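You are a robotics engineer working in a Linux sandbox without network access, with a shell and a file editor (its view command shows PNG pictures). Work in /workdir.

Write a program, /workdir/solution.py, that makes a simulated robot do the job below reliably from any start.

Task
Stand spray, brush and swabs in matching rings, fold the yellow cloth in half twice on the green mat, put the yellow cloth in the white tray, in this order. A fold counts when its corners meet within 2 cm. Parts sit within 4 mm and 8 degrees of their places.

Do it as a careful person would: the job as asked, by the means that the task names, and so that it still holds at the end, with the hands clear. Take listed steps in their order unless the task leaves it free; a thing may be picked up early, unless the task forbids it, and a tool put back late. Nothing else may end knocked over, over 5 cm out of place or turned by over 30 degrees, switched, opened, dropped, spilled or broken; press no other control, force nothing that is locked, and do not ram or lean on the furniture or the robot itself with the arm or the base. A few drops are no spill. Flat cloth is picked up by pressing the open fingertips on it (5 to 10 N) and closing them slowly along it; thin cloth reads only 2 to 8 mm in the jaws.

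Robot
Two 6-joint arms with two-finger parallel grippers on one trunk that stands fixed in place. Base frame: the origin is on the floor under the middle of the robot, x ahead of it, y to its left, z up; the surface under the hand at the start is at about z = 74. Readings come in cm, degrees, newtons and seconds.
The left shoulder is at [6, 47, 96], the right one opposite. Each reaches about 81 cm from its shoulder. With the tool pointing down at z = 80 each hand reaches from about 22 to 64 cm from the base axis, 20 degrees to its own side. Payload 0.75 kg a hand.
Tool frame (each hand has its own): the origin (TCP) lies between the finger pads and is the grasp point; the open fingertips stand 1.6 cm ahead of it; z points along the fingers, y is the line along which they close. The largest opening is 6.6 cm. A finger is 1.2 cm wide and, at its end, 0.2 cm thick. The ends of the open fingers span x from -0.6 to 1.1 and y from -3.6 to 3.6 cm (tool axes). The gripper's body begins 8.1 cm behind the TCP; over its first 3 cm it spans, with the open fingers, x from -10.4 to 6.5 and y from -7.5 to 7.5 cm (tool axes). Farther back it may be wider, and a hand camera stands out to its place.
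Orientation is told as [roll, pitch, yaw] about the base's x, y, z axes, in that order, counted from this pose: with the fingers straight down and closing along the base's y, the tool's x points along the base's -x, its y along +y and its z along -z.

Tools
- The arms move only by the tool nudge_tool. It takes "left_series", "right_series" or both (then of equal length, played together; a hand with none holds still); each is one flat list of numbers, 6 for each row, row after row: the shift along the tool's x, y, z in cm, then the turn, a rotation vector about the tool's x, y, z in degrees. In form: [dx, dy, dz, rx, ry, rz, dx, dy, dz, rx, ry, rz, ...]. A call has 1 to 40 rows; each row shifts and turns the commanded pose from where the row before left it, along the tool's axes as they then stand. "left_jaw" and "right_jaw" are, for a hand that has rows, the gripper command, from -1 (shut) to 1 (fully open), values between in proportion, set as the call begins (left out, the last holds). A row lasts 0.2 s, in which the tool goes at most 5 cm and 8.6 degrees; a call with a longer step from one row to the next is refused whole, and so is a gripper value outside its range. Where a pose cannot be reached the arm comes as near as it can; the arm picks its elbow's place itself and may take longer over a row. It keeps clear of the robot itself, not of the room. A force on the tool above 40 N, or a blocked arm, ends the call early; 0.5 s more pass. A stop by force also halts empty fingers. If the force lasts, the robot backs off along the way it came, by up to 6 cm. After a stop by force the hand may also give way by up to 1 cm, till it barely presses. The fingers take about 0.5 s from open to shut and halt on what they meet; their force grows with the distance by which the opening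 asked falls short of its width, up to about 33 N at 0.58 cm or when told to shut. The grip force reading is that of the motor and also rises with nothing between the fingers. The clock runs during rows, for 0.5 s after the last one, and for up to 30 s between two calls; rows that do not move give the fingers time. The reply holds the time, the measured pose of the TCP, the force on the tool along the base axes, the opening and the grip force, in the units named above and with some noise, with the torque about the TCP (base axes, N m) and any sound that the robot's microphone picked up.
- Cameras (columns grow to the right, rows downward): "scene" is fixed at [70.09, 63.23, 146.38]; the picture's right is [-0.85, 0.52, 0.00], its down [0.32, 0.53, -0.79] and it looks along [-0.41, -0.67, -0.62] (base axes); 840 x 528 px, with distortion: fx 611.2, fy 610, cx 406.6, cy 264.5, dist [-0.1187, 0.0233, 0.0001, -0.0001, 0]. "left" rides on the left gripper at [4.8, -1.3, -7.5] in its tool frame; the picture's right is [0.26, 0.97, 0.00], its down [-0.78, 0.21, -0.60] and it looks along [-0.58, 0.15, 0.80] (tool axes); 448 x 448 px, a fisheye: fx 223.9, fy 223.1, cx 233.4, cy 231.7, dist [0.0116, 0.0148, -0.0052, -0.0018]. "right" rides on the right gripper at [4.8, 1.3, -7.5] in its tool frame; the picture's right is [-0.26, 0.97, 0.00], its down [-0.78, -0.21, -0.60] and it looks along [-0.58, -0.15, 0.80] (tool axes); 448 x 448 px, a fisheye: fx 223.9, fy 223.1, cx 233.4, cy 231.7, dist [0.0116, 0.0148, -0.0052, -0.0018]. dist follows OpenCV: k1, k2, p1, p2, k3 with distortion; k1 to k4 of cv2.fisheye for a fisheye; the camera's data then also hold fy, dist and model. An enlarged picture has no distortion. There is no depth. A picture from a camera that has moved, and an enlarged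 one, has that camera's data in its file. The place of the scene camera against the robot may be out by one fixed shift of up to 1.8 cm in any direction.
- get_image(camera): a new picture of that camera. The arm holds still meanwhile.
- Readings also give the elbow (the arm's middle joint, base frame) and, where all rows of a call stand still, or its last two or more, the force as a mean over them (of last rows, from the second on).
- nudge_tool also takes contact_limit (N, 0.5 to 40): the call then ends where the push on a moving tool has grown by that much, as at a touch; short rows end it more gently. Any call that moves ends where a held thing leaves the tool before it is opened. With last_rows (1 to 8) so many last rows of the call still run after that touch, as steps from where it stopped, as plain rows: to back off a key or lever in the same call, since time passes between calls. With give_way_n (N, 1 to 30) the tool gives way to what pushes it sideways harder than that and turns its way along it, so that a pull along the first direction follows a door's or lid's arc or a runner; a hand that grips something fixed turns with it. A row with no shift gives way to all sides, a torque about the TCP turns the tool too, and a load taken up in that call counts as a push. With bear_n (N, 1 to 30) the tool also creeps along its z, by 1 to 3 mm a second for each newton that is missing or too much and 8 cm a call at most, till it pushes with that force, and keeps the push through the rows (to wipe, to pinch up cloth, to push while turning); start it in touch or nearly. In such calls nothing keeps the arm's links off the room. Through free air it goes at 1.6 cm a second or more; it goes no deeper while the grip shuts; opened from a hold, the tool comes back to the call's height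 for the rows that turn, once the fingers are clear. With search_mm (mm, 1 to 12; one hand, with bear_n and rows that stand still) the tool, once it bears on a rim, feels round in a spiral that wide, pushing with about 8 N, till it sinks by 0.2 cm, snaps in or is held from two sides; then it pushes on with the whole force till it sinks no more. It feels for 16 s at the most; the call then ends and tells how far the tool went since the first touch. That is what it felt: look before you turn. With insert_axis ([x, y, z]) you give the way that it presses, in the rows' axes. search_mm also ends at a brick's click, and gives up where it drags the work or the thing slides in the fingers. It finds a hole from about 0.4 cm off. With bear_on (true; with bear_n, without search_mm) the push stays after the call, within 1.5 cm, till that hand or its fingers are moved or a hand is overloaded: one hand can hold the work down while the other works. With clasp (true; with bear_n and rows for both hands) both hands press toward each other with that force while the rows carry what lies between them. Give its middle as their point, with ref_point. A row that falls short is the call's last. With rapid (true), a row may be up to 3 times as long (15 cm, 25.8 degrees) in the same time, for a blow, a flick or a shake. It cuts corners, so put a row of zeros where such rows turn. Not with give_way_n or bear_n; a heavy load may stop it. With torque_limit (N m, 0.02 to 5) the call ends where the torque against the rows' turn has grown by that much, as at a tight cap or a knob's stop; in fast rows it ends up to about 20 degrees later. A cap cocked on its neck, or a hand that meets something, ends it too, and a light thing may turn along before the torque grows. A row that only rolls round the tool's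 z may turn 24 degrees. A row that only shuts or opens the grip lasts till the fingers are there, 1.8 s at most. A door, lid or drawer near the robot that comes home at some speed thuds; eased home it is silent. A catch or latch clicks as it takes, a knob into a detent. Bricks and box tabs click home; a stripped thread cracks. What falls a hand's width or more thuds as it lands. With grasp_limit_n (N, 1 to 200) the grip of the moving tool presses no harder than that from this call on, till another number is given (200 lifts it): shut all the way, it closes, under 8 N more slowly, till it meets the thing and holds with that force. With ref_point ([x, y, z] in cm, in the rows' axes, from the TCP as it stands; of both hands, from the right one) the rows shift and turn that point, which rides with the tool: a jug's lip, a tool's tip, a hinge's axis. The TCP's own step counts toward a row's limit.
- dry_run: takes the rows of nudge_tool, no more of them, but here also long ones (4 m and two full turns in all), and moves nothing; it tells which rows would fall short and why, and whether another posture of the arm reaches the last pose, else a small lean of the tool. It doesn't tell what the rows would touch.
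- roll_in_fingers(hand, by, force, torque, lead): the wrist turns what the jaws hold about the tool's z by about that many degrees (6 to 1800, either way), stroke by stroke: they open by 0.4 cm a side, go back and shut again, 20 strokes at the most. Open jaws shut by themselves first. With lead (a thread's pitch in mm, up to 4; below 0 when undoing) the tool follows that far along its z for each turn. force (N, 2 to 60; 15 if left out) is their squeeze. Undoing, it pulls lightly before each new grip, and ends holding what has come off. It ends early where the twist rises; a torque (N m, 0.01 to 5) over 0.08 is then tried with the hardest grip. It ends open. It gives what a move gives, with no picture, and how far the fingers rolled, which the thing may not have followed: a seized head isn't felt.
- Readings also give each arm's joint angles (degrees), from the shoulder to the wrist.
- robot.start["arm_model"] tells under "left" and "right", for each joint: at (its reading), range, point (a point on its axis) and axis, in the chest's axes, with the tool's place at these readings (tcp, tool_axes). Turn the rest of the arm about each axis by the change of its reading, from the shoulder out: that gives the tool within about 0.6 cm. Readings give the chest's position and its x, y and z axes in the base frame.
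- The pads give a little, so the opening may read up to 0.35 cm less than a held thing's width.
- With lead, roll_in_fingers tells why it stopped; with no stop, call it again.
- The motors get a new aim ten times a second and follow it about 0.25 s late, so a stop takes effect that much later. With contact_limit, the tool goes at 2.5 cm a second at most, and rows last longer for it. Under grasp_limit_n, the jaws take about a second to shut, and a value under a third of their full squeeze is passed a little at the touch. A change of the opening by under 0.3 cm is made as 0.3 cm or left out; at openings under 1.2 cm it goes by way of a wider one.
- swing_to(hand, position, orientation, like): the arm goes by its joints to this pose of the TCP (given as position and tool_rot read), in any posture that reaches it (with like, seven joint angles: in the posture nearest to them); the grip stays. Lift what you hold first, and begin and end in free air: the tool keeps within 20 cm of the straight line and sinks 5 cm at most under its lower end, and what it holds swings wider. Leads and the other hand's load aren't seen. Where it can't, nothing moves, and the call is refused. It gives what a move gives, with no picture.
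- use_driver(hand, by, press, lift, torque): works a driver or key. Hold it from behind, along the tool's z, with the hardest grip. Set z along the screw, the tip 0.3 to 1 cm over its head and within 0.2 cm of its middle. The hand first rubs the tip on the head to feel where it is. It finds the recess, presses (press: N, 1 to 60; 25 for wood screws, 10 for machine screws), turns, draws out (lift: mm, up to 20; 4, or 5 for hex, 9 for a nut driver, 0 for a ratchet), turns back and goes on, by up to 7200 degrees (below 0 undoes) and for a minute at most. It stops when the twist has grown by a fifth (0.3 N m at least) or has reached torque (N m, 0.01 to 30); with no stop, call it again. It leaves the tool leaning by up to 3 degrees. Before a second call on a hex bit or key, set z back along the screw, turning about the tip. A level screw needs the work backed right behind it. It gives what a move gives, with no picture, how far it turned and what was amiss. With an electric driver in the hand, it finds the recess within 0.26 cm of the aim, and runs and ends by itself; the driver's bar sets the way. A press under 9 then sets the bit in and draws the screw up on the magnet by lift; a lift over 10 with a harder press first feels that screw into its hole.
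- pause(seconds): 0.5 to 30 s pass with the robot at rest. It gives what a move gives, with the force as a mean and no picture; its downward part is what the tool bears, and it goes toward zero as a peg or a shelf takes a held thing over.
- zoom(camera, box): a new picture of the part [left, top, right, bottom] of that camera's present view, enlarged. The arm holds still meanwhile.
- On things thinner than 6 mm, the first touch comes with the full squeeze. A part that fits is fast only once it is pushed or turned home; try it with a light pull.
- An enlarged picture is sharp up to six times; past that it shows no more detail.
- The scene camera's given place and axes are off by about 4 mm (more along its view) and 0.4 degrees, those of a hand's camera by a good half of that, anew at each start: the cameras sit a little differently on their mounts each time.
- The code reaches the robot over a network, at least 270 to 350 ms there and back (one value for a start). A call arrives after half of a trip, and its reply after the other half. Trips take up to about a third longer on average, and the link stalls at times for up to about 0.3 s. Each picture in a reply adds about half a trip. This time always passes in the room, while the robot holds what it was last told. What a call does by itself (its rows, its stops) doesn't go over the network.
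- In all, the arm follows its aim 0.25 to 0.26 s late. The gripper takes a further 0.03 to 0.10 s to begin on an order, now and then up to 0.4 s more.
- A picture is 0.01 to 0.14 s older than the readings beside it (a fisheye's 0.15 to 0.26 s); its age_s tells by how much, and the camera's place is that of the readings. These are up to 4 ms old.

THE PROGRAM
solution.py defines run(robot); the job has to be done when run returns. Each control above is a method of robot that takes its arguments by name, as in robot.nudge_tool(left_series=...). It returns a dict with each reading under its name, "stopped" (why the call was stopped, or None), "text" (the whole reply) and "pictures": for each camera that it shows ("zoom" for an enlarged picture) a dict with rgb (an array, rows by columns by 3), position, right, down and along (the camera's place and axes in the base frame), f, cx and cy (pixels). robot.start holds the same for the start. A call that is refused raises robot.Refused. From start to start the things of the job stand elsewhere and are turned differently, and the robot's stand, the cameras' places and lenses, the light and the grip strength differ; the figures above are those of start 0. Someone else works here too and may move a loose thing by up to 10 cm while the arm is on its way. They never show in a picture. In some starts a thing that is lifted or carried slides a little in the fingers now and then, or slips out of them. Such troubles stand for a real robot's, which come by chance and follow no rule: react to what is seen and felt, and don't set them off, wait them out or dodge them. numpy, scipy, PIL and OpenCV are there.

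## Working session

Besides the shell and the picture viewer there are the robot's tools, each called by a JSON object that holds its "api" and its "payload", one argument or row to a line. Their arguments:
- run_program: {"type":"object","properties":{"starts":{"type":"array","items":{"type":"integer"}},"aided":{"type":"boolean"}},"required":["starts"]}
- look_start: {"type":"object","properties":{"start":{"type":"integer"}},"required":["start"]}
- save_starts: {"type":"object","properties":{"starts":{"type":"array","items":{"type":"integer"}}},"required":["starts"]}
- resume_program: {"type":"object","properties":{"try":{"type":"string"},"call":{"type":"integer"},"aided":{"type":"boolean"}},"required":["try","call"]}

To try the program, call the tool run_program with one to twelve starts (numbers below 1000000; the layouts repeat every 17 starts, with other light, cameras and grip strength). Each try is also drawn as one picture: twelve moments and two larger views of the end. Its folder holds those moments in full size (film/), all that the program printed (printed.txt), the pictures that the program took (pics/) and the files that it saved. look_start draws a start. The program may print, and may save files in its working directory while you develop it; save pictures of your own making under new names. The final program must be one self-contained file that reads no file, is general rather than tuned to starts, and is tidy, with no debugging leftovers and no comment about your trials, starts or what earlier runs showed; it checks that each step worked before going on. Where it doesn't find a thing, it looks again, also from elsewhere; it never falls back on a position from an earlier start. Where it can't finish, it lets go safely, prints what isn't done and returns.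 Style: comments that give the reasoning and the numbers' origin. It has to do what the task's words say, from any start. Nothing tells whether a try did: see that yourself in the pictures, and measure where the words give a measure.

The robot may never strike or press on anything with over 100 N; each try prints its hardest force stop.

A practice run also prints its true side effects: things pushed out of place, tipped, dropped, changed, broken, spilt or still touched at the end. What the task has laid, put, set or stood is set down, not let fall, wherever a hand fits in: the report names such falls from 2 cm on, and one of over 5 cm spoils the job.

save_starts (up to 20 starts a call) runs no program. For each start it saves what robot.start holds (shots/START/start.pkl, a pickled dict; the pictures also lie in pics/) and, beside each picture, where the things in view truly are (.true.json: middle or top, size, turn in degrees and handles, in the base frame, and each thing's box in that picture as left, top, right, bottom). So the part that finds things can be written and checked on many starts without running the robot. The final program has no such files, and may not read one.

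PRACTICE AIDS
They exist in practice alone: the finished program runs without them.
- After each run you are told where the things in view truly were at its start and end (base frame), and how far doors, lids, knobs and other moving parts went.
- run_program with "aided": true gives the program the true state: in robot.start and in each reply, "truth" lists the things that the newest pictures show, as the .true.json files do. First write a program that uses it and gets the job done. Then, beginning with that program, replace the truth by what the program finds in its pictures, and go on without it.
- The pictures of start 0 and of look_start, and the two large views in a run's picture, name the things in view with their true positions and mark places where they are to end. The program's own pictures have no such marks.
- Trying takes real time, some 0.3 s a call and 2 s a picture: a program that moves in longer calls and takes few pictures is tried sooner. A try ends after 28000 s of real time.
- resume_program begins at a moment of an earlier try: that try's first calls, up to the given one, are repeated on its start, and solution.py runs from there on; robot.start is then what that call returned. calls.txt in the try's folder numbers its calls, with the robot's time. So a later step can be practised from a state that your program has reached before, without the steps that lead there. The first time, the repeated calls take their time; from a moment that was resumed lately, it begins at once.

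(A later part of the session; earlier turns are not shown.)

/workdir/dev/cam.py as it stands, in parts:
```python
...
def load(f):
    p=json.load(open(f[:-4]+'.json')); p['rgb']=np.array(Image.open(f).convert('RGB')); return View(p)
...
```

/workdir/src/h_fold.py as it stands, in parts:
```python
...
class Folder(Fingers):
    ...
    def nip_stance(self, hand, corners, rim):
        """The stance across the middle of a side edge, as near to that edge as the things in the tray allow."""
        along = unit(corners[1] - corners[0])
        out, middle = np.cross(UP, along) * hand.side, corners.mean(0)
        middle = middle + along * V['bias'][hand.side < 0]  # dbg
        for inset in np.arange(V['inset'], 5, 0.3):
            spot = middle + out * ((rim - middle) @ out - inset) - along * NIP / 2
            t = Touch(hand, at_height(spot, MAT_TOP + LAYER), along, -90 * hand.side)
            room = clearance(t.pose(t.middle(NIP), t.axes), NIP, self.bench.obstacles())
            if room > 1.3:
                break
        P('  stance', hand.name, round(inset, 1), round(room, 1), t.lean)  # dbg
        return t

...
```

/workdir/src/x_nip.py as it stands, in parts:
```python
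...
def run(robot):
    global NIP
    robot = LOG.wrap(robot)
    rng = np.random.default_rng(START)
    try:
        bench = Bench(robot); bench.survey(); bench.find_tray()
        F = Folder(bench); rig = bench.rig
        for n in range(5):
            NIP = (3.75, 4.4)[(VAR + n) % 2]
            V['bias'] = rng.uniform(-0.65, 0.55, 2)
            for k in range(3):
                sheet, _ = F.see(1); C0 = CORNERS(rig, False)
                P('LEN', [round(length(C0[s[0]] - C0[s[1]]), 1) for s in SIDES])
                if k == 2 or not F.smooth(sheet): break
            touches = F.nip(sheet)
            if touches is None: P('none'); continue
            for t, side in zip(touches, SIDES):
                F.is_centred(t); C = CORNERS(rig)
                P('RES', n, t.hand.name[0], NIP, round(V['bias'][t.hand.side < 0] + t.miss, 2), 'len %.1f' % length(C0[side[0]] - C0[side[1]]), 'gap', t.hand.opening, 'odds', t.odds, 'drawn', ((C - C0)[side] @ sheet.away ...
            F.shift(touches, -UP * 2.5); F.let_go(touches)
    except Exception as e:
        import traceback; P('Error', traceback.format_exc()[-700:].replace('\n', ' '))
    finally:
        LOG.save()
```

```bash
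cd /workdir/src; cat a_base.py b_rig.py dbg.py
```

```text
import copy

import cv2
import numpy as np
from scipy.spatial import cKDTree
from scipy.spatial.transform import Rotation

# Lengths are in cm and angles in degrees throughout. A pose is a pair (point, 3 x 3 axes).
UP = np.array([0.0, 0.0, 1.0])
FINGERS_DOWN = np.diag([-1.0, 1.0, -1.0])   # the tool's axes at roll = pitch = yaw = 0
TABLE = 74.0                                # the world's heights are counted from the table top
MAT_TOP, MAT_SIZE = TABLE + 0.2, 41.6       # measured on the mat


class Trouble(Exception):
    """A step could not be finished; the message says which."""


# ---------------------------------------------------------------- geometry

def unit(v):
    return v / (np.linalg.norm(v, axis=-1, keepdims=True) + 1e-12)


def length(v):
    return np.linalg.norm(v, axis=-1)


def turn(vector):
    return Rotation.from_rotvec(vector, degrees=True).as_matrix()


def turn_vector(matrix):
    return Rotation.from_matrix(matrix).as_rotvec(degrees=True)


def turn_between(a, b):
    """The shortest turn that takes direction a to direction b."""
    return turn(unit(np.cross(a, b)) * np.degrees(np.arccos(np.clip(unit(a) @ unit(b), -1, 1))))


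def across(axis, toward):
    """The direction square to an axis that lies nearest to another direction."""
    return unit(toward - (toward @ axis) * axis)


def heading(angle):
    return np.array([np.cos(np.radians(angle)), np.sin(np.radians(angle)), 0.0])


def bearing(v):
    return np.degrees(np.arctan2(v[1], v[0]))


def wrap(angle):
    return (angle + 180) % 360 - 180


def at_height(point, z):
    return np.array([point[0], point[1], z], float)


def tool_axes(yaw, lean=0.0, toward=None):
    """Fingers down, turned by yaw, their tips then leant toward a bearing (the yaw if none is given)."""
    toward = yaw if toward is None else toward
    return turn(heading(toward - 90) * lean) @ turn(UP * yaw) @ FINGERS_DOWN


def blend(a, b, share):
    """The pose that lies a share of the way from pose a to pose b."""
    return a[0] + share * (b[0] - a[0]), turn(share * turn_vector(b[1] @ a[1].T)) @ a[1]


# ---------------------------------------------------------------- cameras

class View:
    """A picture with its camera model. `blocked` marks pixels that show the camera's own hand."""

    def __init__(self, picture):
        self.rgb = picture["rgb"]
        self.eye = np.array(picture["position"], float)
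        axes = np.array([picture["right"], picture["down"], picture["along"]], float).T
        self.axes = Rotation.from_matrix(axes).as_matrix()
        self.f = np.array([picture["f"], picture.get("fy", picture["f"])], float)
        self.centre = np.array([picture["cx"], picture["cy"]], float)
        self.fisheye = picture.get("model") == "fisheye"
        self.dist = np.array(picture.get("dist", [0.0] * 5), float)
        self.size = np.array(self.rgb.shape[1::-1])
        self.blocked = np.zeros(self.rgb.shape[:2], np.uint8)
        self.smooth = cv2.GaussianBlur(self.rgb.astype(np.float32), (0, 0), 0.7)

    def moved(self, shift, rotation, about):
        view = copy.copy(self)
        view.eye = about + rotation @ (self.eye - about) + shift
        view.axes = rotation @ self.axes
        return view

    def _stretch(self, r):
        """The lens model's radial factor (OpenCV's; the tangential terms are under 0.1 px)."""
        k, r2 = self.dist, r * r
        if self.fisheye:
            return 1 + r2 * (k[0] + r2 * (k[1] + r2 * (k[2] + r2 * k[3])))
        return 1 + r2 * (k[0] + r2 * k[1])

    def project(self, points):
        local = (np.asarray(points) - self.eye) @ self.axes
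        side = length(local[..., :2]) + 1e-9
        angle = np.arctan2(side, local[..., 2])
        # Angles far outside the field of view are capped, where the lens polynomial would fold back.
        r = np.minimum(angle, 1.6) if self.fisheye else np.tan(np.minimum(angle, 1.0))
        return local[..., :2] * (r * self._stretch(r) / side)[..., None] * self.f + self.centre

    def rays(self, pixels):
        xy = (np.asarray(pixels, float) - self.centre) / self.f
        r = seen = length(xy) + 1e-9
        for _ in range(8):
            r = seen / self._stretch(r)
        angle = r if self.fisheye else np.arctan(r)
        local = np.concatenate([xy * (np.sin(angle) / seen)[..., None], np.cos(angle)[..., None]], -1)
        return local @ self.axes.T

    def on_level(self, pixels, z):
        rays = self.rays(pixels)
        return self.eye + rays * ((z - self.eye[2]) / np.minimum(rays[..., 2], -1e-3))[..., None]

    def sample(self, image, pixels):
        """Bilinear samples of an image, of this picture's size, at pixels of any shape."""
        flat = np.asarray(pixels, np.float32).reshape(-1, 2)
        # remap wants a map of under 32767 pixels a side, so the list is folded into rows.
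        rows = np.resize(flat, (len(flat) // 256 + 1, 256, 2)) if len(flat) else np.zeros((1, 256, 2), np.float32)
        values = cv2.remap(np.asarray(image, np.float32), rows[..., 0], rows[..., 1], cv2.INTER_LINEAR)
        return values.reshape(rows.shape[0] * 256, -1)[:len(flat)].reshape(pixels.shape[:-1] + image.shape[2:])

    def shows(self, points):
        pixels = self.project(points)
        inside = ((pixels > 3) & (pixels < self.size - 4)).all(-1)
        column, row = np.moveaxis(np.clip(pixels, 0, self.size - 1).astype(int), -1, 0)
        return inside & (self.blocked[row, column] == 0)

    def block(self, points, margin=0):
        """Mark the convex hull of some points as hidden, on a copy of the mask."""
        hull = cv2.convexHull(np.clip(self.project(points), -3000, 3000).astype(np.int32))
        self.blocked = cv2.fillConvexPoly(self.blocked.copy(), hull, 1)
        if margin:
            cv2.polylines(self.blocked, [hull], True, 1, 2 * int(margin))

    def colours(self, points):
        """The colours seen at some points, with the grain smoothed."""
        return self.sample(self.smooth, self.project(points))


def hsv(rgb):
    values = np.asarray(rgb, np.float32).reshape(-1, 1, 3) / 255
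    return np.moveaxis((cv2.cvtColor(values, cv2.COLOR_RGB2HSV) if len(values) else values).reshape(rgb.shape), -1, 0)


def is_green(rgb):
    """The mat has hue 137 to 162 and saturation 0.3 to 0.45; the table's saturation is under 0.18."""
    hue, saturation, value = hsv(rgb)
    return (hue > 115) & (hue < 180) & (saturation > 0.22) & (value > 0.22)


def is_yellow(rgb):
    """The cloth has hue 42 to 61 and saturation 0.45 to 0.76; wood lies under hue 38."""
    hue, saturation, value = hsv(rgb)
    return (hue > 38) & (hue < 75) & (saturation > 0.3) & (value > 0.4)


# ---------------------------------------------------------------- the robot

FULL_OPENING = 6.6
TIP = 1.6            # the fingertips stand this far ahead of the TCP
# Friction lets each joint rest anywhere within so many degrees of its aim (measured with small steps).
DEAD_BAND = np.array([0.14, 1.05, 0.42, 0.12, 0.23, 0.12])
SAG = 0.033          # degrees that the shoulder hangs lower for each further cm of reach (measured)


def finger_corners(opening, side):
    """Corners of one finger in the tool frame: a wedge that widens from its tip to 5.2 by 2.7 cm."""
    levels = ((TIP, 0.6, 0.0, 0.3), (-3.5, 2.7, 0.0, 2.7), (-8.1, 2.3, 0.0, 2.7))
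    return np.array([[x, side * (opening / 2 + y), z]
                     for z, half, *faces in levels for x in (-half, half) for y in faces])


class Hand:
    """One hand: its readings, its arm's geometry, and how far it truly lies from where it is read.

    The true pose differs from the read one by a shift and a turn about the TCP that change only slowly
    with the posture, so they are kept from one look of the hand's camera to the next.
    """

    def __init__(self, name, start):
        self.name = name
        self.side = 1 if name == "left" else -1
        model = start["arm_model"][name]
        chain = np.array([model["point"][k] for k in (1, 3, 5)] + [model["tcp"]], float)
        self.shoulder = start["chest position"] + chain[0] @ start["chest axes"]
        self.upper_arm, self.forearm, self.wrist_to_tcp = length(np.diff(chain, axis=0))
        self.shift, self.rotation = np.zeros(3), np.eye(3)
        self.slack = np.zeros(6)   # where each joint's aim lies in its dead band
        self.first_posture = list(start[name + "_joint angles"])
        self.note(start)
        self.anchor()

    def note(self, reply):
        angles = Rotation.from_euler("xyz", reply[self.name + "_tool_rot"], degrees=True)
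        self.read = np.array(reply[self.name + "_position"], float), angles.as_matrix() @ FINGERS_DOWN
        self.opening = reply[self.name + "_finger_gap"]

    @property
    def pose(self):
        return self.read[0] + self.shift, self.rotation @ self.read[1]

    def as_read(self, pose):
        return pose[0] - self.shift, self.rotation.T @ pose[1]

    def correct(self, shift, rotation):
        self.shift, self.rotation = self.shift + shift, rotation @ self.rotation

    def elbow_and_wrist(self, read):
        wrist = read[0] - self.wrist_to_tcp * read[1][:, 2]
        span = wrist - self.shoulder
        along = (length(span) + (self.upper_arm ** 2 - self.forearm ** 2) / length(span)) / 2
        rise = np.sqrt(max(self.upper_arm ** 2 - along ** 2, 4.0))
        return self.shoulder + along * unit(span) + rise * across(unit(span), UP), wrist

    def stretch(self, pose):
        """How far the wrist lies beyond the arm's full length."""
        return length(self.elbow_and_wrist(self.as_read(pose))[1] - self.shoulder) - self.upper_arm - self.forearm

    def shoulder_is_free(self, pose):
        """The shoulder's range ends with the upper arm 8.8 degrees above level."""
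        return unit(self.elbow_and_wrist(self.as_read(pose))[0] - self.shoulder)[2] > np.sin(np.radians(10))

    def roll(self, pose):
        """How far the last joint is turned from its middle."""
        read = self.as_read(pose)
        elbow, wrist = self.elbow_and_wrist(read)
        _, closing, fingers = read[1].T
        upright = wrap(bearing(wrist - self.shoulder) - bearing(closing) + 90)
        hinge = np.cross(wrist - elbow, fingers)
        return upright + wrap(np.degrees(np.arctan2(np.cross(hinge, closing) @ fingers, hinge @ closing)) - upright)

    def within_reach(self, pose, pivot=np.zeros(3)):
        """A pose, leant about a point of the tool away from the shoulder as far as reach asks for."""
        point, hinge = pose[0] + pose[1] @ pivot, heading(bearing(pose[0] - self.shoulder) - 90)
        for lean in range(50):
            axes = turn(hinge * lean) @ pose[1]
            leant = point - axes @ pivot, axes
            if self.stretch(leant) < -2.0 and self.shoulder_is_free(leant):
                break
        return leant

    def reaches(self, pose):
        """Whether the arm takes a pose with something to spare at each of its limits."""
        read = self.as_read(pose)
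        elbow, wrist = self.elbow_and_wrist(read)
        return (self.stretch(pose) < -1.2 and self.shoulder_is_free(pose)
                and unit(wrist - elbow) @ read[1][:, 2] < np.cos(np.radians(20))   # a straight wrist spins the forearm
                and abs(self.roll(pose)) < 169)                                    # the last joint ends at 175

    def jacobian(self, read):
        """How the tool shifts and turns for one degree of each of the six joints."""
        elbow, wrist = self.elbow_and_wrist(read)
        hinge, forearm, tool = unit(np.cross(UP, wrist - self.shoulder)), unit(wrist - elbow), read[1][:, 2]
        axes = np.array([UP, hinge, hinge, forearm, unit(np.cross(forearm, tool)), tool])
        pivots = np.array([self.shoulder, self.shoulder, elbow, wrist, wrist, wrist])
        return np.c_[np.radians(np.cross(axes, read[0] - pivots)), axes].T

    def joint_steps(self, start, end):
        """The joints' steps between two near poses (damped, for a stretched arm)."""
        jacobian = self.jacobian(end)
        step = np.r_[end[0] - start[0], turn_vector(end[1] @ start[1].T)]
        return np.linalg.solve(jacobian.T @ jacobian + 1e-4 * np.eye(6), jacobian.T @ step)

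    def aim_for(self, read):
        """The command under which the arm, with its present slack, rests at a pose."""
        lag = self.slack.copy()
        lag[1] -= SAG * (length((read[0] - self.shoulder)[:2]) - 30)
        step = self.jacobian(read) @ lag
        return read[0] + step[:3], turn(step[3:]) @ read[1]

    def lead(self, start, end):
        """The command for a short step: each joint that has to move is aimed across its dead band first."""
        # The factor lets a step of a tenth of the band ask for all of it, yet ignores the readings' noise.
        self.slack = np.clip(self.slack + 20 * self.joint_steps(start, end), -DEAD_BAND, DEAD_BAND)
        return self.aim_for(end)

    def anchor(self):
        """Count further steps from where the hand has got to."""
        self.goal, self.aim = self.read, self.aim_for(self.read)


def steps_between(starts, ends, step, angle):
    """Several hands' moves, cut into as many equal steps as the longest needs."""
    count = max(max(length(b[0] - a[0]) / step, length(turn_vector(b[1] @ a[1].T)) / angle, 1)
                for a, b in zip(starts, ends))
    count = int(np.ceil(count))
    return [[blend(a, b, (k + 1) / count) for a, b in zip(starts, ends)] for k in range(count)]


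class Rig:
    """The robot's controls, in true poses."""

    def __init__(self, robot):
        self.robot = robot
        self.left, self.right = self.hands = Hand("left", robot.start), Hand("right", robot.start)
        self.scene_error = np.zeros(3), np.eye(3)

    def play(self, hands, stages, jaws=None, hold=0, **options):
        """Lead the commanded poses through stages (one pose a hand). Returns why it was stopped, or None."""
        rows = []
        for stage in stages:
            for aims in steps_between([hand.aim for hand in hands], stage, 4.9, 8.4):   # the limits of a row
                rows.append([np.r_[(aim[0] - hand.aim[0]) @ hand.aim[1], turn_vector(hand.aim[1].T @ aim[1])]
                             for hand, aim in zip(hands, aims)])
                for hand, aim in zip(hands, aims):
                    hand.aim = aim
        rows = np.array(rows + [np.zeros((len(hands), 6))] * hold).round(4)
        for hand, opening in (jaws or {}).items():
            options[hand.name + "_jaw"] = float(np.clip(2 * opening / FULL_OPENING - 1, -1, 1))
        for first in range(0, len(rows), 40):
            series = {hand.name + "_series": rows[first:first + 40, k].ravel().tolist() for k, hand in enumerate(hands)}
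            reply = self.robot.nudge_tool(**series, **options)
            for hand in self.hands:
                hand.note(reply)
            LOG.call(self, hands, reply, options)  # dbg
            if reply["stopped"]:
                for hand in hands:
                    # A stop makes the measured pose the commanded one.
                    hand.goal, hand.aim, hand.slack = hand.read, hand.read, np.zeros(6)
                break
        return reply["stopped"]

    def move(self, paths, step=3.0, pressing=False, **options):
        """Take hands through lists of true poses, `step` cm to a row of 0.2 s.

        With `pressing`, what a hand falls short is kept as a push, and the next move goes on from the goal.
        """
        hands = list(paths)
        last, stages = [hand.goal for hand in hands], []
        for poses in zip(*paths.values()):
            for reads in steps_between(last, [hand.as_read(pose) for hand, pose in zip(hands, poses)], step, 6.5):
                stages.append([hand.lead(a, b) for hand, a, b in zip(hands, last, reads)])
                last = reads
        for hand, goal in zip(hands, last):
            hand.goal = goal
        stopped = self.play(hands, stages, **options)
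        if not (pressing or stopped):
            for hand in hands:
                hand.anchor()
        return stopped

    def stay(self, hands, rows, **options):
        return self.play(hands, [[hand.aim for hand in hands]], hold=rows - 1, **options)

    def push(self, shifts, rows, **options):
        """Shift the commands of hands that touch something, so that they keep their push."""
        self.play(list(shifts), [[(hand.aim[0] + shift * (k + 1) / rows, hand.aim[1]) for hand, shift in shifts.items()]
                                 for k in range(rows)], **options)

    def ease(self, hands):
        """Take a push back without moving."""
        for hand in hands:
            hand.goal = hand.read
        self.move({hand: [hand.pose] for hand in hands}, hold=1)

    def unwind(self, hand, pose):
        """Go to a pose by the joints, into the posture of the start: for an arm that has run into its limits."""
        point, axes = hand.as_read(pose)
        angles = Rotation.from_matrix(axes @ FINGERS_DOWN).as_euler("xyz", degrees=True)
        hand.note(self.robot.swing_to(hand=hand.name, position=point.tolist(), orientation=angles.tolist(),
                                      like=hand.first_posture))
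        hand.goal, hand.aim, hand.slack = hand.read, hand.read, np.zeros(6)

    def look(self, hand=None, box=None):
        """A picture from a hand's camera or the scene camera, whole or enlarged, in its true place."""
        camera = hand.name if hand else "scene"
        if box is None:
            view = View(self.robot.get_image(camera=camera)["pictures"][camera])
        else:
            view = View(self.robot.zoom(camera=camera, box=box)["pictures"]["zoom"])
        LOG.picture(self, hand, view)  # dbg
        if hand is None:
            return view.moved(*self.scene_error, view.eye)
        view = view.moved(hand.shift, hand.rotation, hand.read[0])
        point, axes = hand.pose
        for side in (1, -1):
            corners = finger_corners(hand.opening, side)
            # Points along all chords, since a fisheye bends the finger's edges.
            chords = corners[:, None, None] + np.linspace(0, 1, 5)[:, None] * (corners - corners[:, None])[:, :, None]
            chords = chords.reshape(-1, 3)
            view.block(point + chords[chords[:, 2] > -6] @ axes.T, margin=0.02 * view.f[0])
        if view.fisheye:
            pixels = np.dstack(np.meshgrid(*map(np.arange, view.size)))
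            # The lens shows 61 degrees to each side, and the gripper's body fills what looks backward.
            rays = view.rays(pixels)
            view.blocked |= (rays @ view.axes[:, 2] < np.cos(np.radians(61))) | (rays @ axes[:, 2] < 0.1)
        return view

    def enlarge(self, hand, whole, points, margin):
        """An enlarged picture of some points, with a margin in cm; `whole` is the camera's present view."""
        pixels = whole.project(points)
        middle = (pixels.min(0) + pixels.max(0)) / 2
        half = np.ptp(pixels, axis=0) / 2 + margin * whole.f / length(np.mean(points, 0) - whole.eye)
        half = whole.size * np.clip((half / whole.size).max(), 1 / 12, 1 / 3)   # sharp up to six times
        middle = np.clip(middle, half, whole.size - half)
        return self.look(hand, [int(x) for x in np.r_[middle - half, middle + half]])


import os as _os, re as _re, pickle as _pickle
from PIL import Image as _Image
np.set_printoptions(precision=2, suppress=True, linewidth=200)
_m = _re.findall(r'start(\d+)', _os.getcwd())
START = int(_m[0]) if _m else -1
VAR = START // 17
class _Log:
    def __init__(s): s.f = open('out.txt', 'w') if _m else None; s.calls = []; s.n = 0; s.pics = []; s.truth = {}; s.clock = 0; s.ims = []
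    def wrap(s, robot):
        log = s
        class W:
            def __getattr__(w, k):
                a = getattr(robot, k)
                if k in ('start', 'Refused'): return a
                def f(**kw):
                    r = a(**kw); log.n += 1; log.clock = r.get('clock', log.clock); log.see(r); return r
                return f
        s.see(robot.start); return W()
    def see(s, r):
        for t in r.get('truth') or []: s.truth[t['name'] + ('_top' if 'top' in t else '')] = t
    def call(s, rig, aims, reply, options):
        s.calls.append(dict(n=s.n, opt=dict(options), stopped=reply['stopped'], clock=reply['clock'], **{h.name: dict(aim=h.aim, read=h.read, joints=reply[h.name + '_joint angles'], slack=h.slack, moved=h in aims, gap=h.opening, F=reply[h.name + '_wrist_force']) for h in rig.hands}))
        extra = [l for l in reply['text'].split('\n') if l and not _re.match('(clock|left_|right_|chest|left joints|right joints|truth)', l)]
        extra = [l for l in extra if "stops so far" not in l]
        if extra or reply["stopped"]: P('   text:', reply['stopped'], extra)
    def picture(s, rig, hand, view):
        s.pics.append(dict(n=s.n, cam=hand.name if hand else 'scene', off=(hand.shift, hand.rotation, hand.read[0]) if hand else rig.scene_error, pose=hand.pose if hand else None, gap=hand.opening if hand else None))
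    drawing = False
    def edges(s, view, points, seen, good, first):
        if first: s.e = []
        s.e.append((view, points, seen, good))
    def draw(s, H):
        s.cov = np.linalg.inv(H)
        if not s.drawing: return
        last = s.e[-len(s.e) // 7:]
        for view in {id(e[0]): e[0] for e in last}.values():
            U = np.concatenate([view.project(e[1]) for e in last if e[0] is view]); S = np.concatenate([e[2] for e in last if e[0] is view]); G = np.concatenate([e[3] for e in last if e[0] is view])
            if not S.any(): continue
            a = np.maximum(U[S].min(0) - 15, 0).astype(int); b = np.minimum(U[S].max(0) + 15, view.size).astype(int); z = 300 / max(b - a)
            m = cv2.resize(view.rgb[a[1]:b[1], a[0]:b[0]], None, fx=z, fy=z, interpolation=cv2.INTER_CUBIC)
            for u, sn, g in zip(U, S, G): cv2.circle(m, tuple(((u - a + .5) * z).astype(int).tolist()), 1, (0, 255, 0) if g else (255, 0, 255) if sn else (255, 255, 0), -1)
            s.k = getattr(s, 'k', 0) + 1; cv2.putText(m, str(s.n), (2, 12), 0, .45, (255, 255, 0)); s.image(m, '%03d' % s.k)
    def keep(s, tag, *views, **extra):
        if _m: _pickle.dump(dict(views=[{k: v for k, v in w.__dict__.items() if k != 'smooth'} for w in views], truth=s.truth.get('yellow cloth'), **extra), open(f'keep_{s.n:03d}_{tag}.pkl', 'wb'))
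    def save(s):
        _pickle.dump(dict(calls=s.calls, pics=s.pics), open('log.pkl', 'wb'))
    def image(s, m, tag=''):
        if _m: _Image.fromarray(m).save(f'dbg_{s.n:03d}_{tag}.png')
        else: s.ims.append(m)
LOG = _Log()
def P(*a): print(f'#{LOG.n} t={LOG.clock:.0f}', *a, file=LOG.f, flush=True)
def SHOW(tag, *hands):
    for h in hands:
        p, R = h.pose; P(tag, h.name[0], p, Rotation.from_matrix(R @ FINGERS_DOWN).as_euler('xyz', degrees=True).round(1), 'gap', h.opening, 'lag', h.aim[0] - h.read[0], 'F', LOG.calls[-1][h.name]['F'])
def TRUE(name):
    t = LOG.truth.get(name); return None if t is None else (t.get('own_corners') or (t.get('centre'), t.get('tilt')))

def SHOWMISS(poses):
    P('  miss', *[x for h, p in poses.items() for x in (h.name[0], p[0] - h.pose[0], turn_vector(p[1] @ h.pose[1].T).round(1))])
NAMES = dict(spray='screen spray', brush='dust brush', swabs='swab tube')
```

```bash
cd /workdir/src; sed -i "s/V\['bias'\]\[hand.side < 0\]/V['bias'][int(hand.side < 0)]/" h_fold.py; sed -i "s/V\['bias'\]\[t.hand.side < 0\]/V['bias'][int(t.hand.side < 0)]/" x_nip.py; ./mk.sh b_rig.py c_mat.py d_solids.py e_bench.py f_items.py g_cloth.py h_fold.py x_nip.py; cat e_bench.py z_main.py z_cloth.py
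```

```text
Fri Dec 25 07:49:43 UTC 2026
# ---------------------------------------------------------------- what is known of the bench

TRAVEL = TABLE + 16.5   # at this height of the TCP the whole hand clears the standing spray
GOOD_FIT = 0.55         # a right fit has 0.7 and more of its outline on edges, a wrong one under 0.5


class Bench:
    """Where the mat, the tray and the loose items were last seen, and the ways to look for them."""

    def __init__(self, robot):
        self.rig = Rig(robot)
        self.left, self.right = self.rig.hands
        self.mat = self.tray = None
        self.places = {}     # (foot, axis) of each item that isn't in its ring
        self.filled = []     # the items that are

    def locate(self, hand, spread=(0.4, 1.5)):
        """Correct a hand's pose by what its camera sees of the mat; returns the corrected view."""
        view = self.rig.look(hand)
        about = hand.pose[0]
        shift, rotation, count = register(view, self.mat, about, spread)
        P('locate', hand.name, shift, turn_vector(rotation), count)  # dbg
        if count < 60:
            return view
        hand.correct(shift, rotation)
        return view.moved(shift, rotation, about)

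    def survey(self):
        """Find the mat, and calibrate all three cameras on it."""
        scene = self.rig.look()
        self.mat = find_mat(scene)
        if self.mat is None:
            # The arms may hide it: with the hands apart, any of the cameras will do.
            self.rig.move({hand: [(np.array([32, 22 * hand.side, TABLE + 30]), tool_axes(0))] for hand in self.rig.hands})
            scene = self.rig.look()
            self.mat = find_mat(scene) or find_mat(self.rig.look(self.left)) or find_mat(self.rig.look(self.right))
        if self.mat is None:
            raise Trouble("the green mat was not found")
        self.rig.move({hand: [(self.mat.middle + [-10, 13 * hand.side, 18], tool_axes(0))] for hand in self.rig.hands},
                      step=4.5, hold=1)
        for hand in self.rig.hands:
            self.locate(hand, (2.0, 5.0))
        # The arms know the base frame better than the scene camera does, so the mat is placed by them.
        common = at_height((self.left.shift + self.right.shift) / 2, 0)
        self.mat = Mat(self.mat.middle - common, self.mat.yaw)
        for hand in self.rig.hands:
            hand.correct(-common, np.eye(3))
        self.rig.scene_error = register(scene, self.mat, scene.eye, (2.0, 0.5))[:2]
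        P('mat', self.mat.middle, self.mat.yaw, self.left.shift, self.right.shift)  # dbg

    def parked(self, hand):
        """A pose beside the mat's near corner, out of the other hand's way."""
        return self.mat.middle + [-15, 28 * hand.side, 22], tool_axes(0)

    def travel(self, poses, **options):
        """Take hands to poses by way of the travelling height."""
        def path(hand, goal):
            start, end = (hand.within_reach((at_height(pose[0], max(pose[0][2], TRAVEL)), pose[1]))
                          for pose in (hand.pose, goal))
            point, axes = blend(start, end, 0.5)
            # The shorter way round may lead through the end of the last joint; then take the other.
            twists = [wrap(bearing(pose[1][:, 1]) - 90 - bearing(pose[0] - hand.shoulder))
                      for pose in (start, (point, axes), end)]
            if abs(twists[1] - (twists[0] + twists[2]) / 2) > 90:
                axes = axes @ turn(UP * 180)
            return [start, (point, axes), end, goal]

        stopped = self.rig.move({hand: path(hand, goal) for hand, goal in poses.items()}, hold=1, **options)
        stuck = [hand for hand, goal in poses.items() if length(hand.pose[0] - goal[0]) > 5]
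        if stuck and not stopped:
            P('STUCK', [h.name for h in stuck])  # dbg
            for hand in stuck:
                self.rig.unwind(hand, self.parked(hand))
            self.rig.move({hand: path(hand, goal) for hand, goal in poses.items()}, hold=1, **options)

    def overview(self, spot):
        """Views of a spot from the right hand, above and in front of it, and from the scene camera."""
        hand = self.right
        yaw = bearing(spot - hand.shoulder)
        self.travel({hand: (at_height(spot, TABLE + 19) - heading(yaw) * 9, tool_axes(yaw, 25))},
                    jaws={hand: FULL_OPENING}, step=4.0)
        return [self.locate(hand), self.rig.look()]

    def overviews(self, spot):
        """One overview after another: first of a spot, then of the places round it."""
        for offset in ((0, 0), (4, 13), (4, -13), (-14, 8), (-14, -14), (0, 0)):
            yield self.overview(spot + np.r_[offset, 0])

    def work_area(self):
        """The table as far as the right hand reaches."""
        grid = table_grid(self.right.shoulder, 80, 0.4)
        return grid[(length(grid - at_height(self.right.shoulder, TABLE)) < 80) & (grid[:, 0] > 20)]

    def find_tray(self):
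        if not any(self.see_tray(views) for views in self.overviews(self.beyond_tray())):
            raise Trouble("the white tray was not found")

    def see_tray(self, views):
        """Follow the tray in the first view, the right hand's, or else look for it anew in all.

        Tells whether it was seen. If so, the hand's pose and that view are corrected by it.
        """
        about, fits = self.right.pose[0], []
        for anew in (False, True):
            guess = find_tray(views, self.work_area(), self.filled) if anew else self.tray
            if guess is not None:
                fits.append(guess.fitted(views[0], about))
                P('tray', anew, fits[-1][0].foot[:2], round(fits[-1][0].yaw, 1), round(fits[-1][3], 2), 'hand', fits[-1][1][2].round(2), turn_vector(fits[-1][2])[:2].round(1), TRUE('white tray'))  # dbg
                if fits[-1][-1] > 0.75:
                    break
        tray, shift, rotation, fit = max(fits, key=lambda fitted: fitted[-1], default=(None, None, None, 0))
        if fit > GOOD_FIT:
            self.tray, views[0] = tray, views[0].moved(shift, rotation, about)
            self.right.correct(shift, rotation)
        return fit > GOOD_FIT

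    def beyond_tray(self):
        """The spot from which the rings and the things behind them show in one picture."""
        self.tray = self.tray or find_tray([self.rig.look()], self.work_area(), self.filled)
        if self.tray is None:
            return self.mat.middle + [8, -MAT_SIZE * 0.8, 0]   # the right arm's own part of the table
        return self.tray.foot + heading(self.tray.yaw) * 8

    def see_items(self, views):
        """Note which items stand in their rings and where the others are; those not seen are forgotten."""
        grid = self.work_area()
        grid = grid[~self.tray.holds(grid, 0.5) & (length(grid - self.tray.foot) < 40)]
        self.places = {}
        for item in ITEMS:
            if item in self.filled:
                continue
            foot, mark = find_standing(views, item, grid)
            if mark > 0.3:
                foot, _, fit = fit_item(views[:1], item, foot, UP, (1, 1, 0.3), 0.1, 0.8)
                P('found', item.name, foot, round(mark, 2), round(fit, 2), TRUE(NAMES[item.name]))  # dbg
                if fit > GOOD_FIT:
                    self.places[item] = foot, UP

    def obstacles(self, but=None):
        return np.concatenate([self.tray.surface()] + [item.surface(*place) for item, place in self.places.items()
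                                                       if item is not but])


V = dict(bias=(0, 0), roll=-12, p2=(2.9, 2, 10, 7), inset=1.3, force=8)  # dbg
# ---------------------------------------------------------------- the job

def run(robot):
    robot = LOG.wrap(robot)  # dbg
    bench = Bench(robot)
    standers, folder = [Stander(bench, item) for item in ITEMS], Folder(bench)
    steps = [(f"stand the {stander.item.name} in its ring", stander.run) for stander in standers]
    steps += [("fold the cloth in half", folder.first_fold), ("fold it in half again", folder.second_fold),
              ("put it in the tray", folder.put_in_tray)]
    try:
        bench.survey()
        bench.travel({bench.left: bench.parked(bench.left)}, step=4.5)
        while steps:
            steps[0][1]()
            steps.pop(0)
        # The work on the cloth passes close to the rings.
        knocked = [stander.item.name for stander in standers if not stander.is_home()]
        print(f"Not done: no longer in its ring: {', '.join(knocked)}." if knocked else "The job is done.")
    except (Trouble, robot.Refused) as trouble:
        print(f"Stopped: {trouble}. Not done: {'; '.join(name for name, _ in steps)}.")
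        P('Trouble', trouble)  # dbg
        for stander in standers:
            stander.put_back()
        folder.put_down()
    except Exception:  # dbg
        import traceback; P('Error', traceback.format_exc()[-900:].replace('\n', ' '))  # dbg
    if bench.mat:
        bench.travel({hand: bench.parked(hand) for hand in bench.rig.hands}, step=4.0)
    LOG.save()  # dbg
V = dict(bias=(0, 0), roll=-12, p2=((1.8, 2, 35, 4), (2.9, 2, 30, 5))[VAR % 2])
def run(robot):
    robot = LOG.wrap(robot)
    bench = Bench(robot); f = Folder(bench); rig = bench.rig
    try:
        bench.survey()
        bench.find_tray()
        f.first_fold(); f.second_fold()
    except Trouble as trouble:
        P('Trouble', trouble)
    except Exception:
        import traceback; P('Error', traceback.format_exc()[-900:].replace('\n', ' '))
    LOG.save()
```

{"api": "run_program", "payload": {
  "starts": [1054],
  "aided": true
}}

```text
start 1054: the program ran to its end; ended at 245 s after 145 calls; force stops 0; side effects: polish cloth on the floor; picture: runs/052_start1054/film.png
truly, at the start (base frame, cm): screen spray middle [61.4, -45.0, 79.6], turned 40.0 degrees; dust brush middle [69.0, -16.5, 78.2], turned 88.0 degrees; swab tube middle [67.9, -31.0, 78.0], turned -88.0 degrees; yellow cloth middle [46.0, 7.0, 74.3], its own corners [[27.6, 22.0, 74.3], [31.1, -10.2, 74.3], [63.3, -7.4, 74.3], [59.8, 24.8, 74.3]], 100% lying open; green mat top [47.3, 8.0, 74.2], turned 90.0 degrees; white tray top [39.1, -25.0, 74.4], turned 90.0 degrees; battery cell middle [42.8, -43.0, 75.5], turned 90.0 degrees; battery cell middle [46.8, -43.0, 75.5], turned -90.0 degrees; battery cell middle [38.8, -43.0, 75.5], turned 90.0 degrees; battery cell middle [50.8, -43.0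, 75.5], turned -90.0 degrees; cell rest middle [44.8, -43.0, 74.5], turned -90.0 degrees; white tray middle [41.8, -25.0, 75.7], turned -90.0 degrees; battery cell middle [34.8, -43.0, 75.5], turned -90.0 degrees; battery cell middle [54.8, -43.0, 75.5], turned 90.0 degrees; lower battery shell middle [44.8, -64.0, 74.6], turned -90.0 degrees; upper battery shell middle [56.3, -64.0, 74.7], turned -90.0 degrees
truly, at the end (base frame, cm): screen spray middle [61.4, -45.0, 79.6], turned 40.0 degrees; dust brush middle [69.0, -16.5, 78.2], turned 88.0 degrees; swab tube middle [67.9, -31.0, 78.0], turned -88.0 degrees; green mat top [47.3, 8.0, 74.2], turned 90.0 degrees; white tray top [39.1, -25.0, 74.4], turned 90.0 degrees; white tray middle [41.8, -25.0, 75.7], turned -90.0 degrees; port board middle [48.8, 58.8, 75.6], turned -90.0 degrees; loudspeaker middle [54.7, 58.8, 75.7], turned -90.0 degrees; battery cell middle [50.8, -43.0, 75.5], turned -90.0 degrees; battery cell middle [46.8, -43.0, 75.5], turned -90.0 degrees; battery cell middle [54.8, -43.0, 75.5], turned 90.0 degrees; battery cell middle [42.8, -43.0, 75.5], turned 90.0 degrees; cell rest middle [44.8, -43.0, 74.5], turned -90.0 degrees; battery cell middle [38.8, -43.0, 75.5], turned 90.0 degrees
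```

View /workdir/runs/052_start1054/film.png

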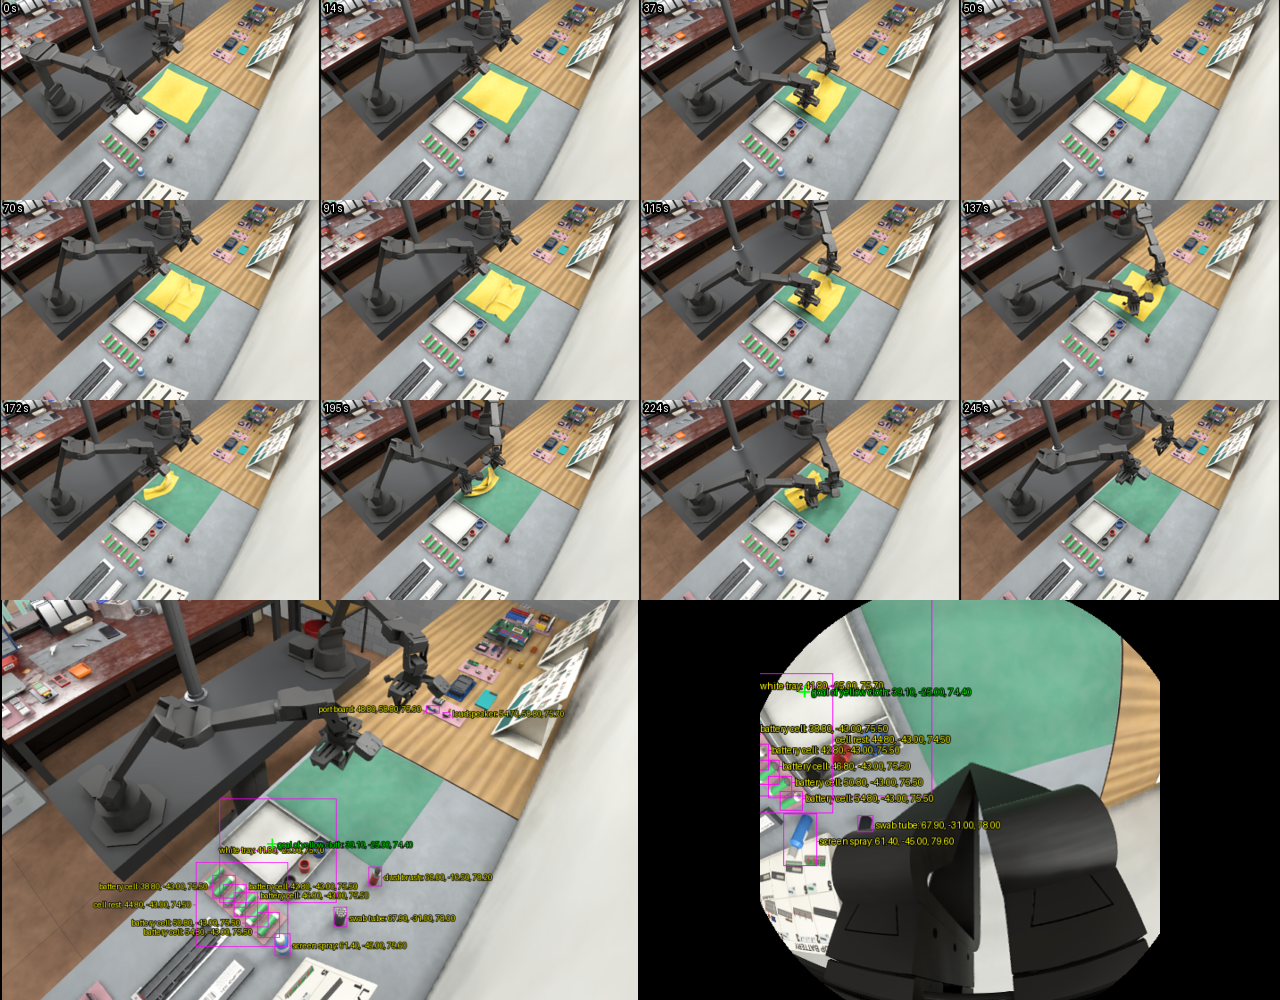

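```bash
cd /workdir; grep -E 'RES|LEN|Error|none|UNSEEN|slack|dragged|text' runs/052_start1054/out.txt | cut -c1-220
```

```text
#12 t=12 LEN [np.float64(32.3), np.float64(32.3)]
#12 t=12   slack left 0.8
#12 t=12   slack right 0.6
#22 t=36 RES 0 l 3.75 -0.62 len 32.3 gap 0.22 odds 3.8 drawn [ 2.9 -0.8]
#24 t=36 RES 0 r 3.75 0.16 len 32.3 gap 0.26 odds -0.5 drawn [ 2.4 -1.3]
#31 t=48 LEN [np.float64(28.5), np.float64(28.7)]
#31 t=48   slack left 4.5
#31 t=48   slack right 4.3
#37 t=62    text: None ['right hand out of reach, approached as far as the arm can: row 5 (row 5: joint 2 at its end (1 is at the shoulder); short by 0.1 cm and 0.0 degrees)']
#37 t=62   dragged [-2.5 -0.8] [-2.5  0.5]
#38 t=62    text: None ['right hand out of reach, approached as far as the arm can: row 1 (row 1: joint 2 at its end (1 is at the shoulder); short by 0.2 cm and 0.0 degrees)']
#38 t=62   dragged [-2.1 -0.7] [-2.4  0.5]
#39 t=64    text: None ['right hand out of reach, approached as far as the arm can: row 1 (row 1: joint 2 at its end (1 is at the shoulder); short by 0.2 cm and 0.0 degrees)']
#39 t=64   dragged [-1.7 -0.7] [-2.4  0.5]
#44 t=69 LEN [np.float64(27.2), np.float64(28.4)]
#44 t=69   slack left 5.5
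#44 t=69   slack right 4.4
#50 t=82    text: None ['right hand out of reach, approached as far as the arm can: row 7 (row 7: joint 2 at its end (1 is at the shoulder); short by 0.4 cm and 0.0 degrees)']
#50 t=82   dragged [-2.5 -0.5] [-2.4  0.5]
#51 t=83    text: None ['right hand out of reach, approached as far as the arm can: row 1 (row 1: joint 2 at its end (1 is at the shoulder); short by 0.3 cm and 0.0 degrees)']
#51 t=83   dragged [-2.  -0.5] [-2.3  0.5]
#52 t=84    text: None ['right hand out of reach, approached as far as the arm can: row 1 (row 1: joint 2 at its end (1 is at the shoulder); short by 0.3 cm and 0.0 degrees)']
#52 t=84   dragged [-1.6 -0.4] [-2.3  0.5]
#57 t=89 LEN [np.float64(27.6), np.float64(27.9)]
#67 t=114 RES 1 l 4.4 -0.07 len 27.6 gap 0.22 odds 2.3 drawn [1.  0.2]
#69 t=114 RES 1 r 4.4 0.43 len 27.9 gap 0.26 odds -0.4 drawn [ 1.5 -0.3]
#76 t=128 LEN [np.float64(26.9), np.float64(26.0)]
#76 t=128   slack left 6.1
#76 t=128   slack right 6.7
#82 t=141    text: None ['right hand out of reach, approached as far as the arm can: row 6 (row 6: joint 2 at its end (1 is at the shoulder); short by 0.5 cm and 0.0 degrees)']
#82 t=141   dragged [-3.8 -0.7] [-4.8  0.3]
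#83 t=142    text: None ['right hand out of reach, approached as far as the arm can: row 1 (row 1: joint 2 at its end (1 is at the shoulder); short by 0.3 cm and 0.0 degrees)']
#83 t=142   dragged [-3.5 -0.7] [-4.8  0.3]
#84 t=144    text: None ['right hand out of reach, approached as far as the arm can: row 1 (row 1: joint 2 at its end (1 is at the shoulder); short by 0.3 cm and 0.0 degrees)']
#84 t=144   dragged [-3.2 -0.7] [-4.8  0.3]
#89 t=149 LEN [np.float64(22.7), np.float64(14.3)]
#89 t=149   slack left 9.9
#89 t=149   slack right 18.1
#95 t=162    text: None ['right hand out of reach, approached as far as the arm can: row 5 (row 5: joint 2 at its end (1 is at the shoulder); short by 0.0 cm and 0.0 degrees)']
#95 t=162   dragged [-9.  -0.9] [-16.3  -0.8]
#96 t=163    text: None ['right hand out of reach, approached as far as the arm can: row 1 (row 1: joint 2 at its end (1 is at the shoulder); short by 0.3 cm and 0.0 degrees)']
#96 t=163   dragged [-8.8 -0.9] [-16.3  -0.8]
#97 t=164    text: None ['right hand out of reach, approached as far as the arm can: row 1 (row 1: joint 2 at its end (1 is at the shoulder); short by 0.3 cm and 0.0 degrees)']
#97 t=164   dragged [-8.5 -0.9] [-16.3  -0.8]
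#98 t=167    text: None ["right hand out of reach, approached as far as the arm can: row 7 (row 7: the arm would meet the robot's body; short by 4.8 cm and 0.0 degrees)"]
#103 t=172 LEN [np.float64(10.4), np.float64(6.2)]
#113 t=194 RES 2 l 3.75 0.07 len 10.4 gap 0.29 odds None drawn [2.1 0.3]
#115 t=194 RES 2 r 3.75 -0.4 len 6.2 gap 0.22 odds None drawn [ 0.1 -1.9]
#122 t=207 LEN [np.float64(8.3), np.float64(4.6)]
#122 t=207   slack left 23.9
#122 t=207   slack right 25.5
#128 t=224    text: None ['right hand out of reach, approached as far as the arm can: row 25 (row 25: joint 2 at its end (1 is at the shoulder); short by 0.1 cm and 0.0 degrees)']
#129 t=225    text: None ['right hand out of reach, approached as far as the arm can: row 1 (row 1: joint 2 at its end (1 is at the shoulder); short by 0.3 cm and 0.0 degrees)']
#129 t=225   dragged [-11.9   1.2] [-13.5   1.9]
#130 t=226    text: None ['right hand out of reach, approached as far as the arm can: row 1 (row 1: joint 2 at its end (1 is at the shoulder); short by 0.2 cm and 0.0 degrees)']
#130 t=226   dragged [-11.5   1.1] [-13.5   1.9]
#131 t=227    text: None ['right hand out of reach, approached as far as the arm can: row 1 (row 1: joint 2 at its end (1 is at the shoulder); short by 0.2 cm and 0.0 degrees)']
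#131 t=227   dragged [-10.5   1. ] [-13.3   1.7]
#132 t=230    text: None ["right hand out of reach, approached as far as the arm can: row 7 (row 7: the arm would meet the robot's body; short by 2.5 cm and 0.0 degrees)"]
#145 t=243 Error Traceback (most recent call last):   File "solution.py", line 1951, in run     sheet, _ = F.see(1); C0 = CORNERS(rig, False)                ~~~~~^^^   File "solution.py", line 1585, in see     raise Trou
```

```bash
cd /workdir; grep -h 'out of reach' runs/050_start*/out.txt | cut -c1-330 | head -12; sed -n '36,41p' runs/052_start1054/calls.txt | cut -c1-260; python3 - <<'E'
import pickle,numpy as np
np.set_printoptions(precision=2,suppress=True,linewidth=200)
L=pickle.load(open('runs/052_start1054/log.pkl','rb'))
for c in L['calls']:
    if 35<=c['n']<=42 or 93<=c['n']<=100:
        print(c['n'],round(c['clock'],1),c['opt'].get('bear_n'),*[(h[0],c[h]['aim'][0],c[h]['read'][0]) for h in('left','right')])
E
```

```text
#76 t=134    text: None ['right hand out of reach, approached as far as the arm can: row 15 (row 15: joint 2 at its end (1 is at the shoulder); short by 0.6 cm and 2.0 degrees)']
#79 t=136    text: None ['right hand out of reach, approached as far as the arm can: row 2 (row 2: joint 2 at its end (1 is at the shoulder); short by 0.4 cm and 6.0 degrees)']
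#88 t=146    text: None ["right hand out of reach, approached as far as the arm can: row 13 (row 13: the arm can't take that pose from this posture; short by 0.8 cm and 0.0 degrees)"]
#99 t=162    text: None ["right hand out of reach, approached as far as the arm can: row 3 (row 3: the arm can't take that pose from this posture; short by 0.8 cm and 1.0 degrees)"]
#100 t=163    text: None ["right hand out of reach, approached as far as the arm can: row 1 (row 1: the arm can't take that pose from this posture; short by 1.6 cm and 1.0 degrees)"]
#103 t=165    text: None ["right hand out of reach, approached as far as the arm can: row 1 (row 1: the arm can't take that pose from this posture; short by 1.2 cm and 6.0 degrees)"]
#105 t=168    text: None ["right hand out of reach, approached as far as the arm can: row 1 (row 1: the arm can't take that pose from this posture; short by 0.9 cm and 0.0 degrees)"]
#106 t=169    text: None ["right hand out of reach, approached as far as the arm can: row 1 (row 1: the arm can't take that pose from this posture; short by 3.3 cm and 1.0 degrees)"]
#103 t=169    text: None ['right hand out of reach, approached as far as the arm can: row 13 (row 13: joint 2 at its end (1 is at the shoulder); short by 1.1 cm and 4.0 degrees)']
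#106 t=171    text: None ['right hand out of reach, approached as far as the arm can: row 1 (row 1: joint 2 at its end (1 is at the shoulder); short by 0.2 cm and 3.0 degrees)']
#114 t=192    text: None ['right hand out of reach, approached as far as the arm can: row 14 (row 14: joint 2 at its end (1 is at the shoulder); short by 0.8 cm and 3.0 degrees)']
#117 t=195    text: None ['right hand out of reach, approached as far as the arm can: row 3 (row 3: joint 2 at its end (1 is at the shoulder); short by 0.3 cm and 6.0 degrees)']
36 59.6 s nudge_tool
37 61.5 s nudge_tool
38 62.5 s nudge_tool
39 63.5 s nudge_tool
40 65.1 s nudge_tool
41 68.6 s nudge_tool
35 57.4 None ('l', array([50.79, 20.84, 75.51]), array([50.9 , 20.84, 76.05])) ('r', array([53.98, -5.82, 76.34]), array([53.86, -5.96, 76.18]))
36 59.6 4 ('l', array([50.79, 20.84, 75.51]), array([50.92, 20.84, 76.02])) ('r', array([53.98, -5.82, 76.34]), array([53.96, -5.87, 76.15]))
37 61.5 4 ('l', array([55.23, 21.23, 75.51]), array([52.87, 20.48, 76.04])) ('r', array([58.21, -5.44, 76.34]), array([55.7 , -5.04, 76.15]))
38 62.5 4 ('l', array([57.71, 21.99, 75.51]), array([53.3 , 20.5 , 76.04])) ('r', array([60.71, -5.9 , 76.34]), array([55.78, -5.01, 76.16]))
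39 63.5 4 ('l', array([59.76, 22.74, 75.51]), array([53.68, 20.59, 76.03])) ('r', array([63.12, -6.39, 76.34]), array([55.78, -5.02, 76.16]))
40 65.1 None ('l', array([54.26, 20.17, 81.  ]), array([48.28, 18.94, 79.39])) ('r', array([56.27, -4.46, 81.91]), array([49.18, -4.07, 78.87]))
41 68.6 None ('l', array([35.88, 23.15, 94.97]), array([35.81, 23.42, 94.09])) ('r', array([35.73, -6.96, 95.6 ]), array([36.04, -7.07, 94.16]))
93 158.0 None ('l', array([48.9 , 18.96, 75.53]), array([49.21, 18.88, 76.06])) ('r', array([48.2 , -6.68, 75.67]), array([47.94, -6.81, 75.91]))
94 160.3 4 ('l', array([48.9 , 18.96, 75.53]), array([49.22, 18.89, 76.04])) ('r', array([48.2 , -6.68, 75.67]), array([47.94, -6.82, 75.89]))
95 162.3 4 ('l', array([58.75, 19.72, 75.53]), array([50.08, 18.7 , 76.03])) ('r', array([66.24, -5.29, 75.67]), array([49.72, -6.24, 75.93]))
96 163.4 4 ('l', array([67.76, 20.67, 75.53]), array([50.3 , 18.74, 76.03])) ('r', array([82.51, -4.49, 75.67]), array([49.71, -6.25, 75.92]))
97 164.5 4 ('l', array([76.54, 21.59, 75.53]), array([50.6 , 18.71, 76.04])) ('r', array([98.79, -3.68, 75.67]), array([49.72, -6.25, 75.92]))
98 166.7 None ('l', array([51.15, 18.27, 80.9 ]), array([33.18, 16.98, 76.92])) ('r', array([50.16, -5.7 , 81.26]), array([21.46, -8.41, 76.68]))
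99 168.2 None ('l', array([33.54, 16.49, 81.07]), array([33.03, 17.07, 79.8 ])) ('r', array([21.63, -7.81, 80.88]), array([21.35, -8.48, 79.62]))
100 171.7 None ('l', array([36.06, 22.88, 95.41]), array([35.7 , 23.21, 94.28])) ('r', array([36.05, -6.81, 94.04]), array([35.89, -7.24, 94.  ]))
```

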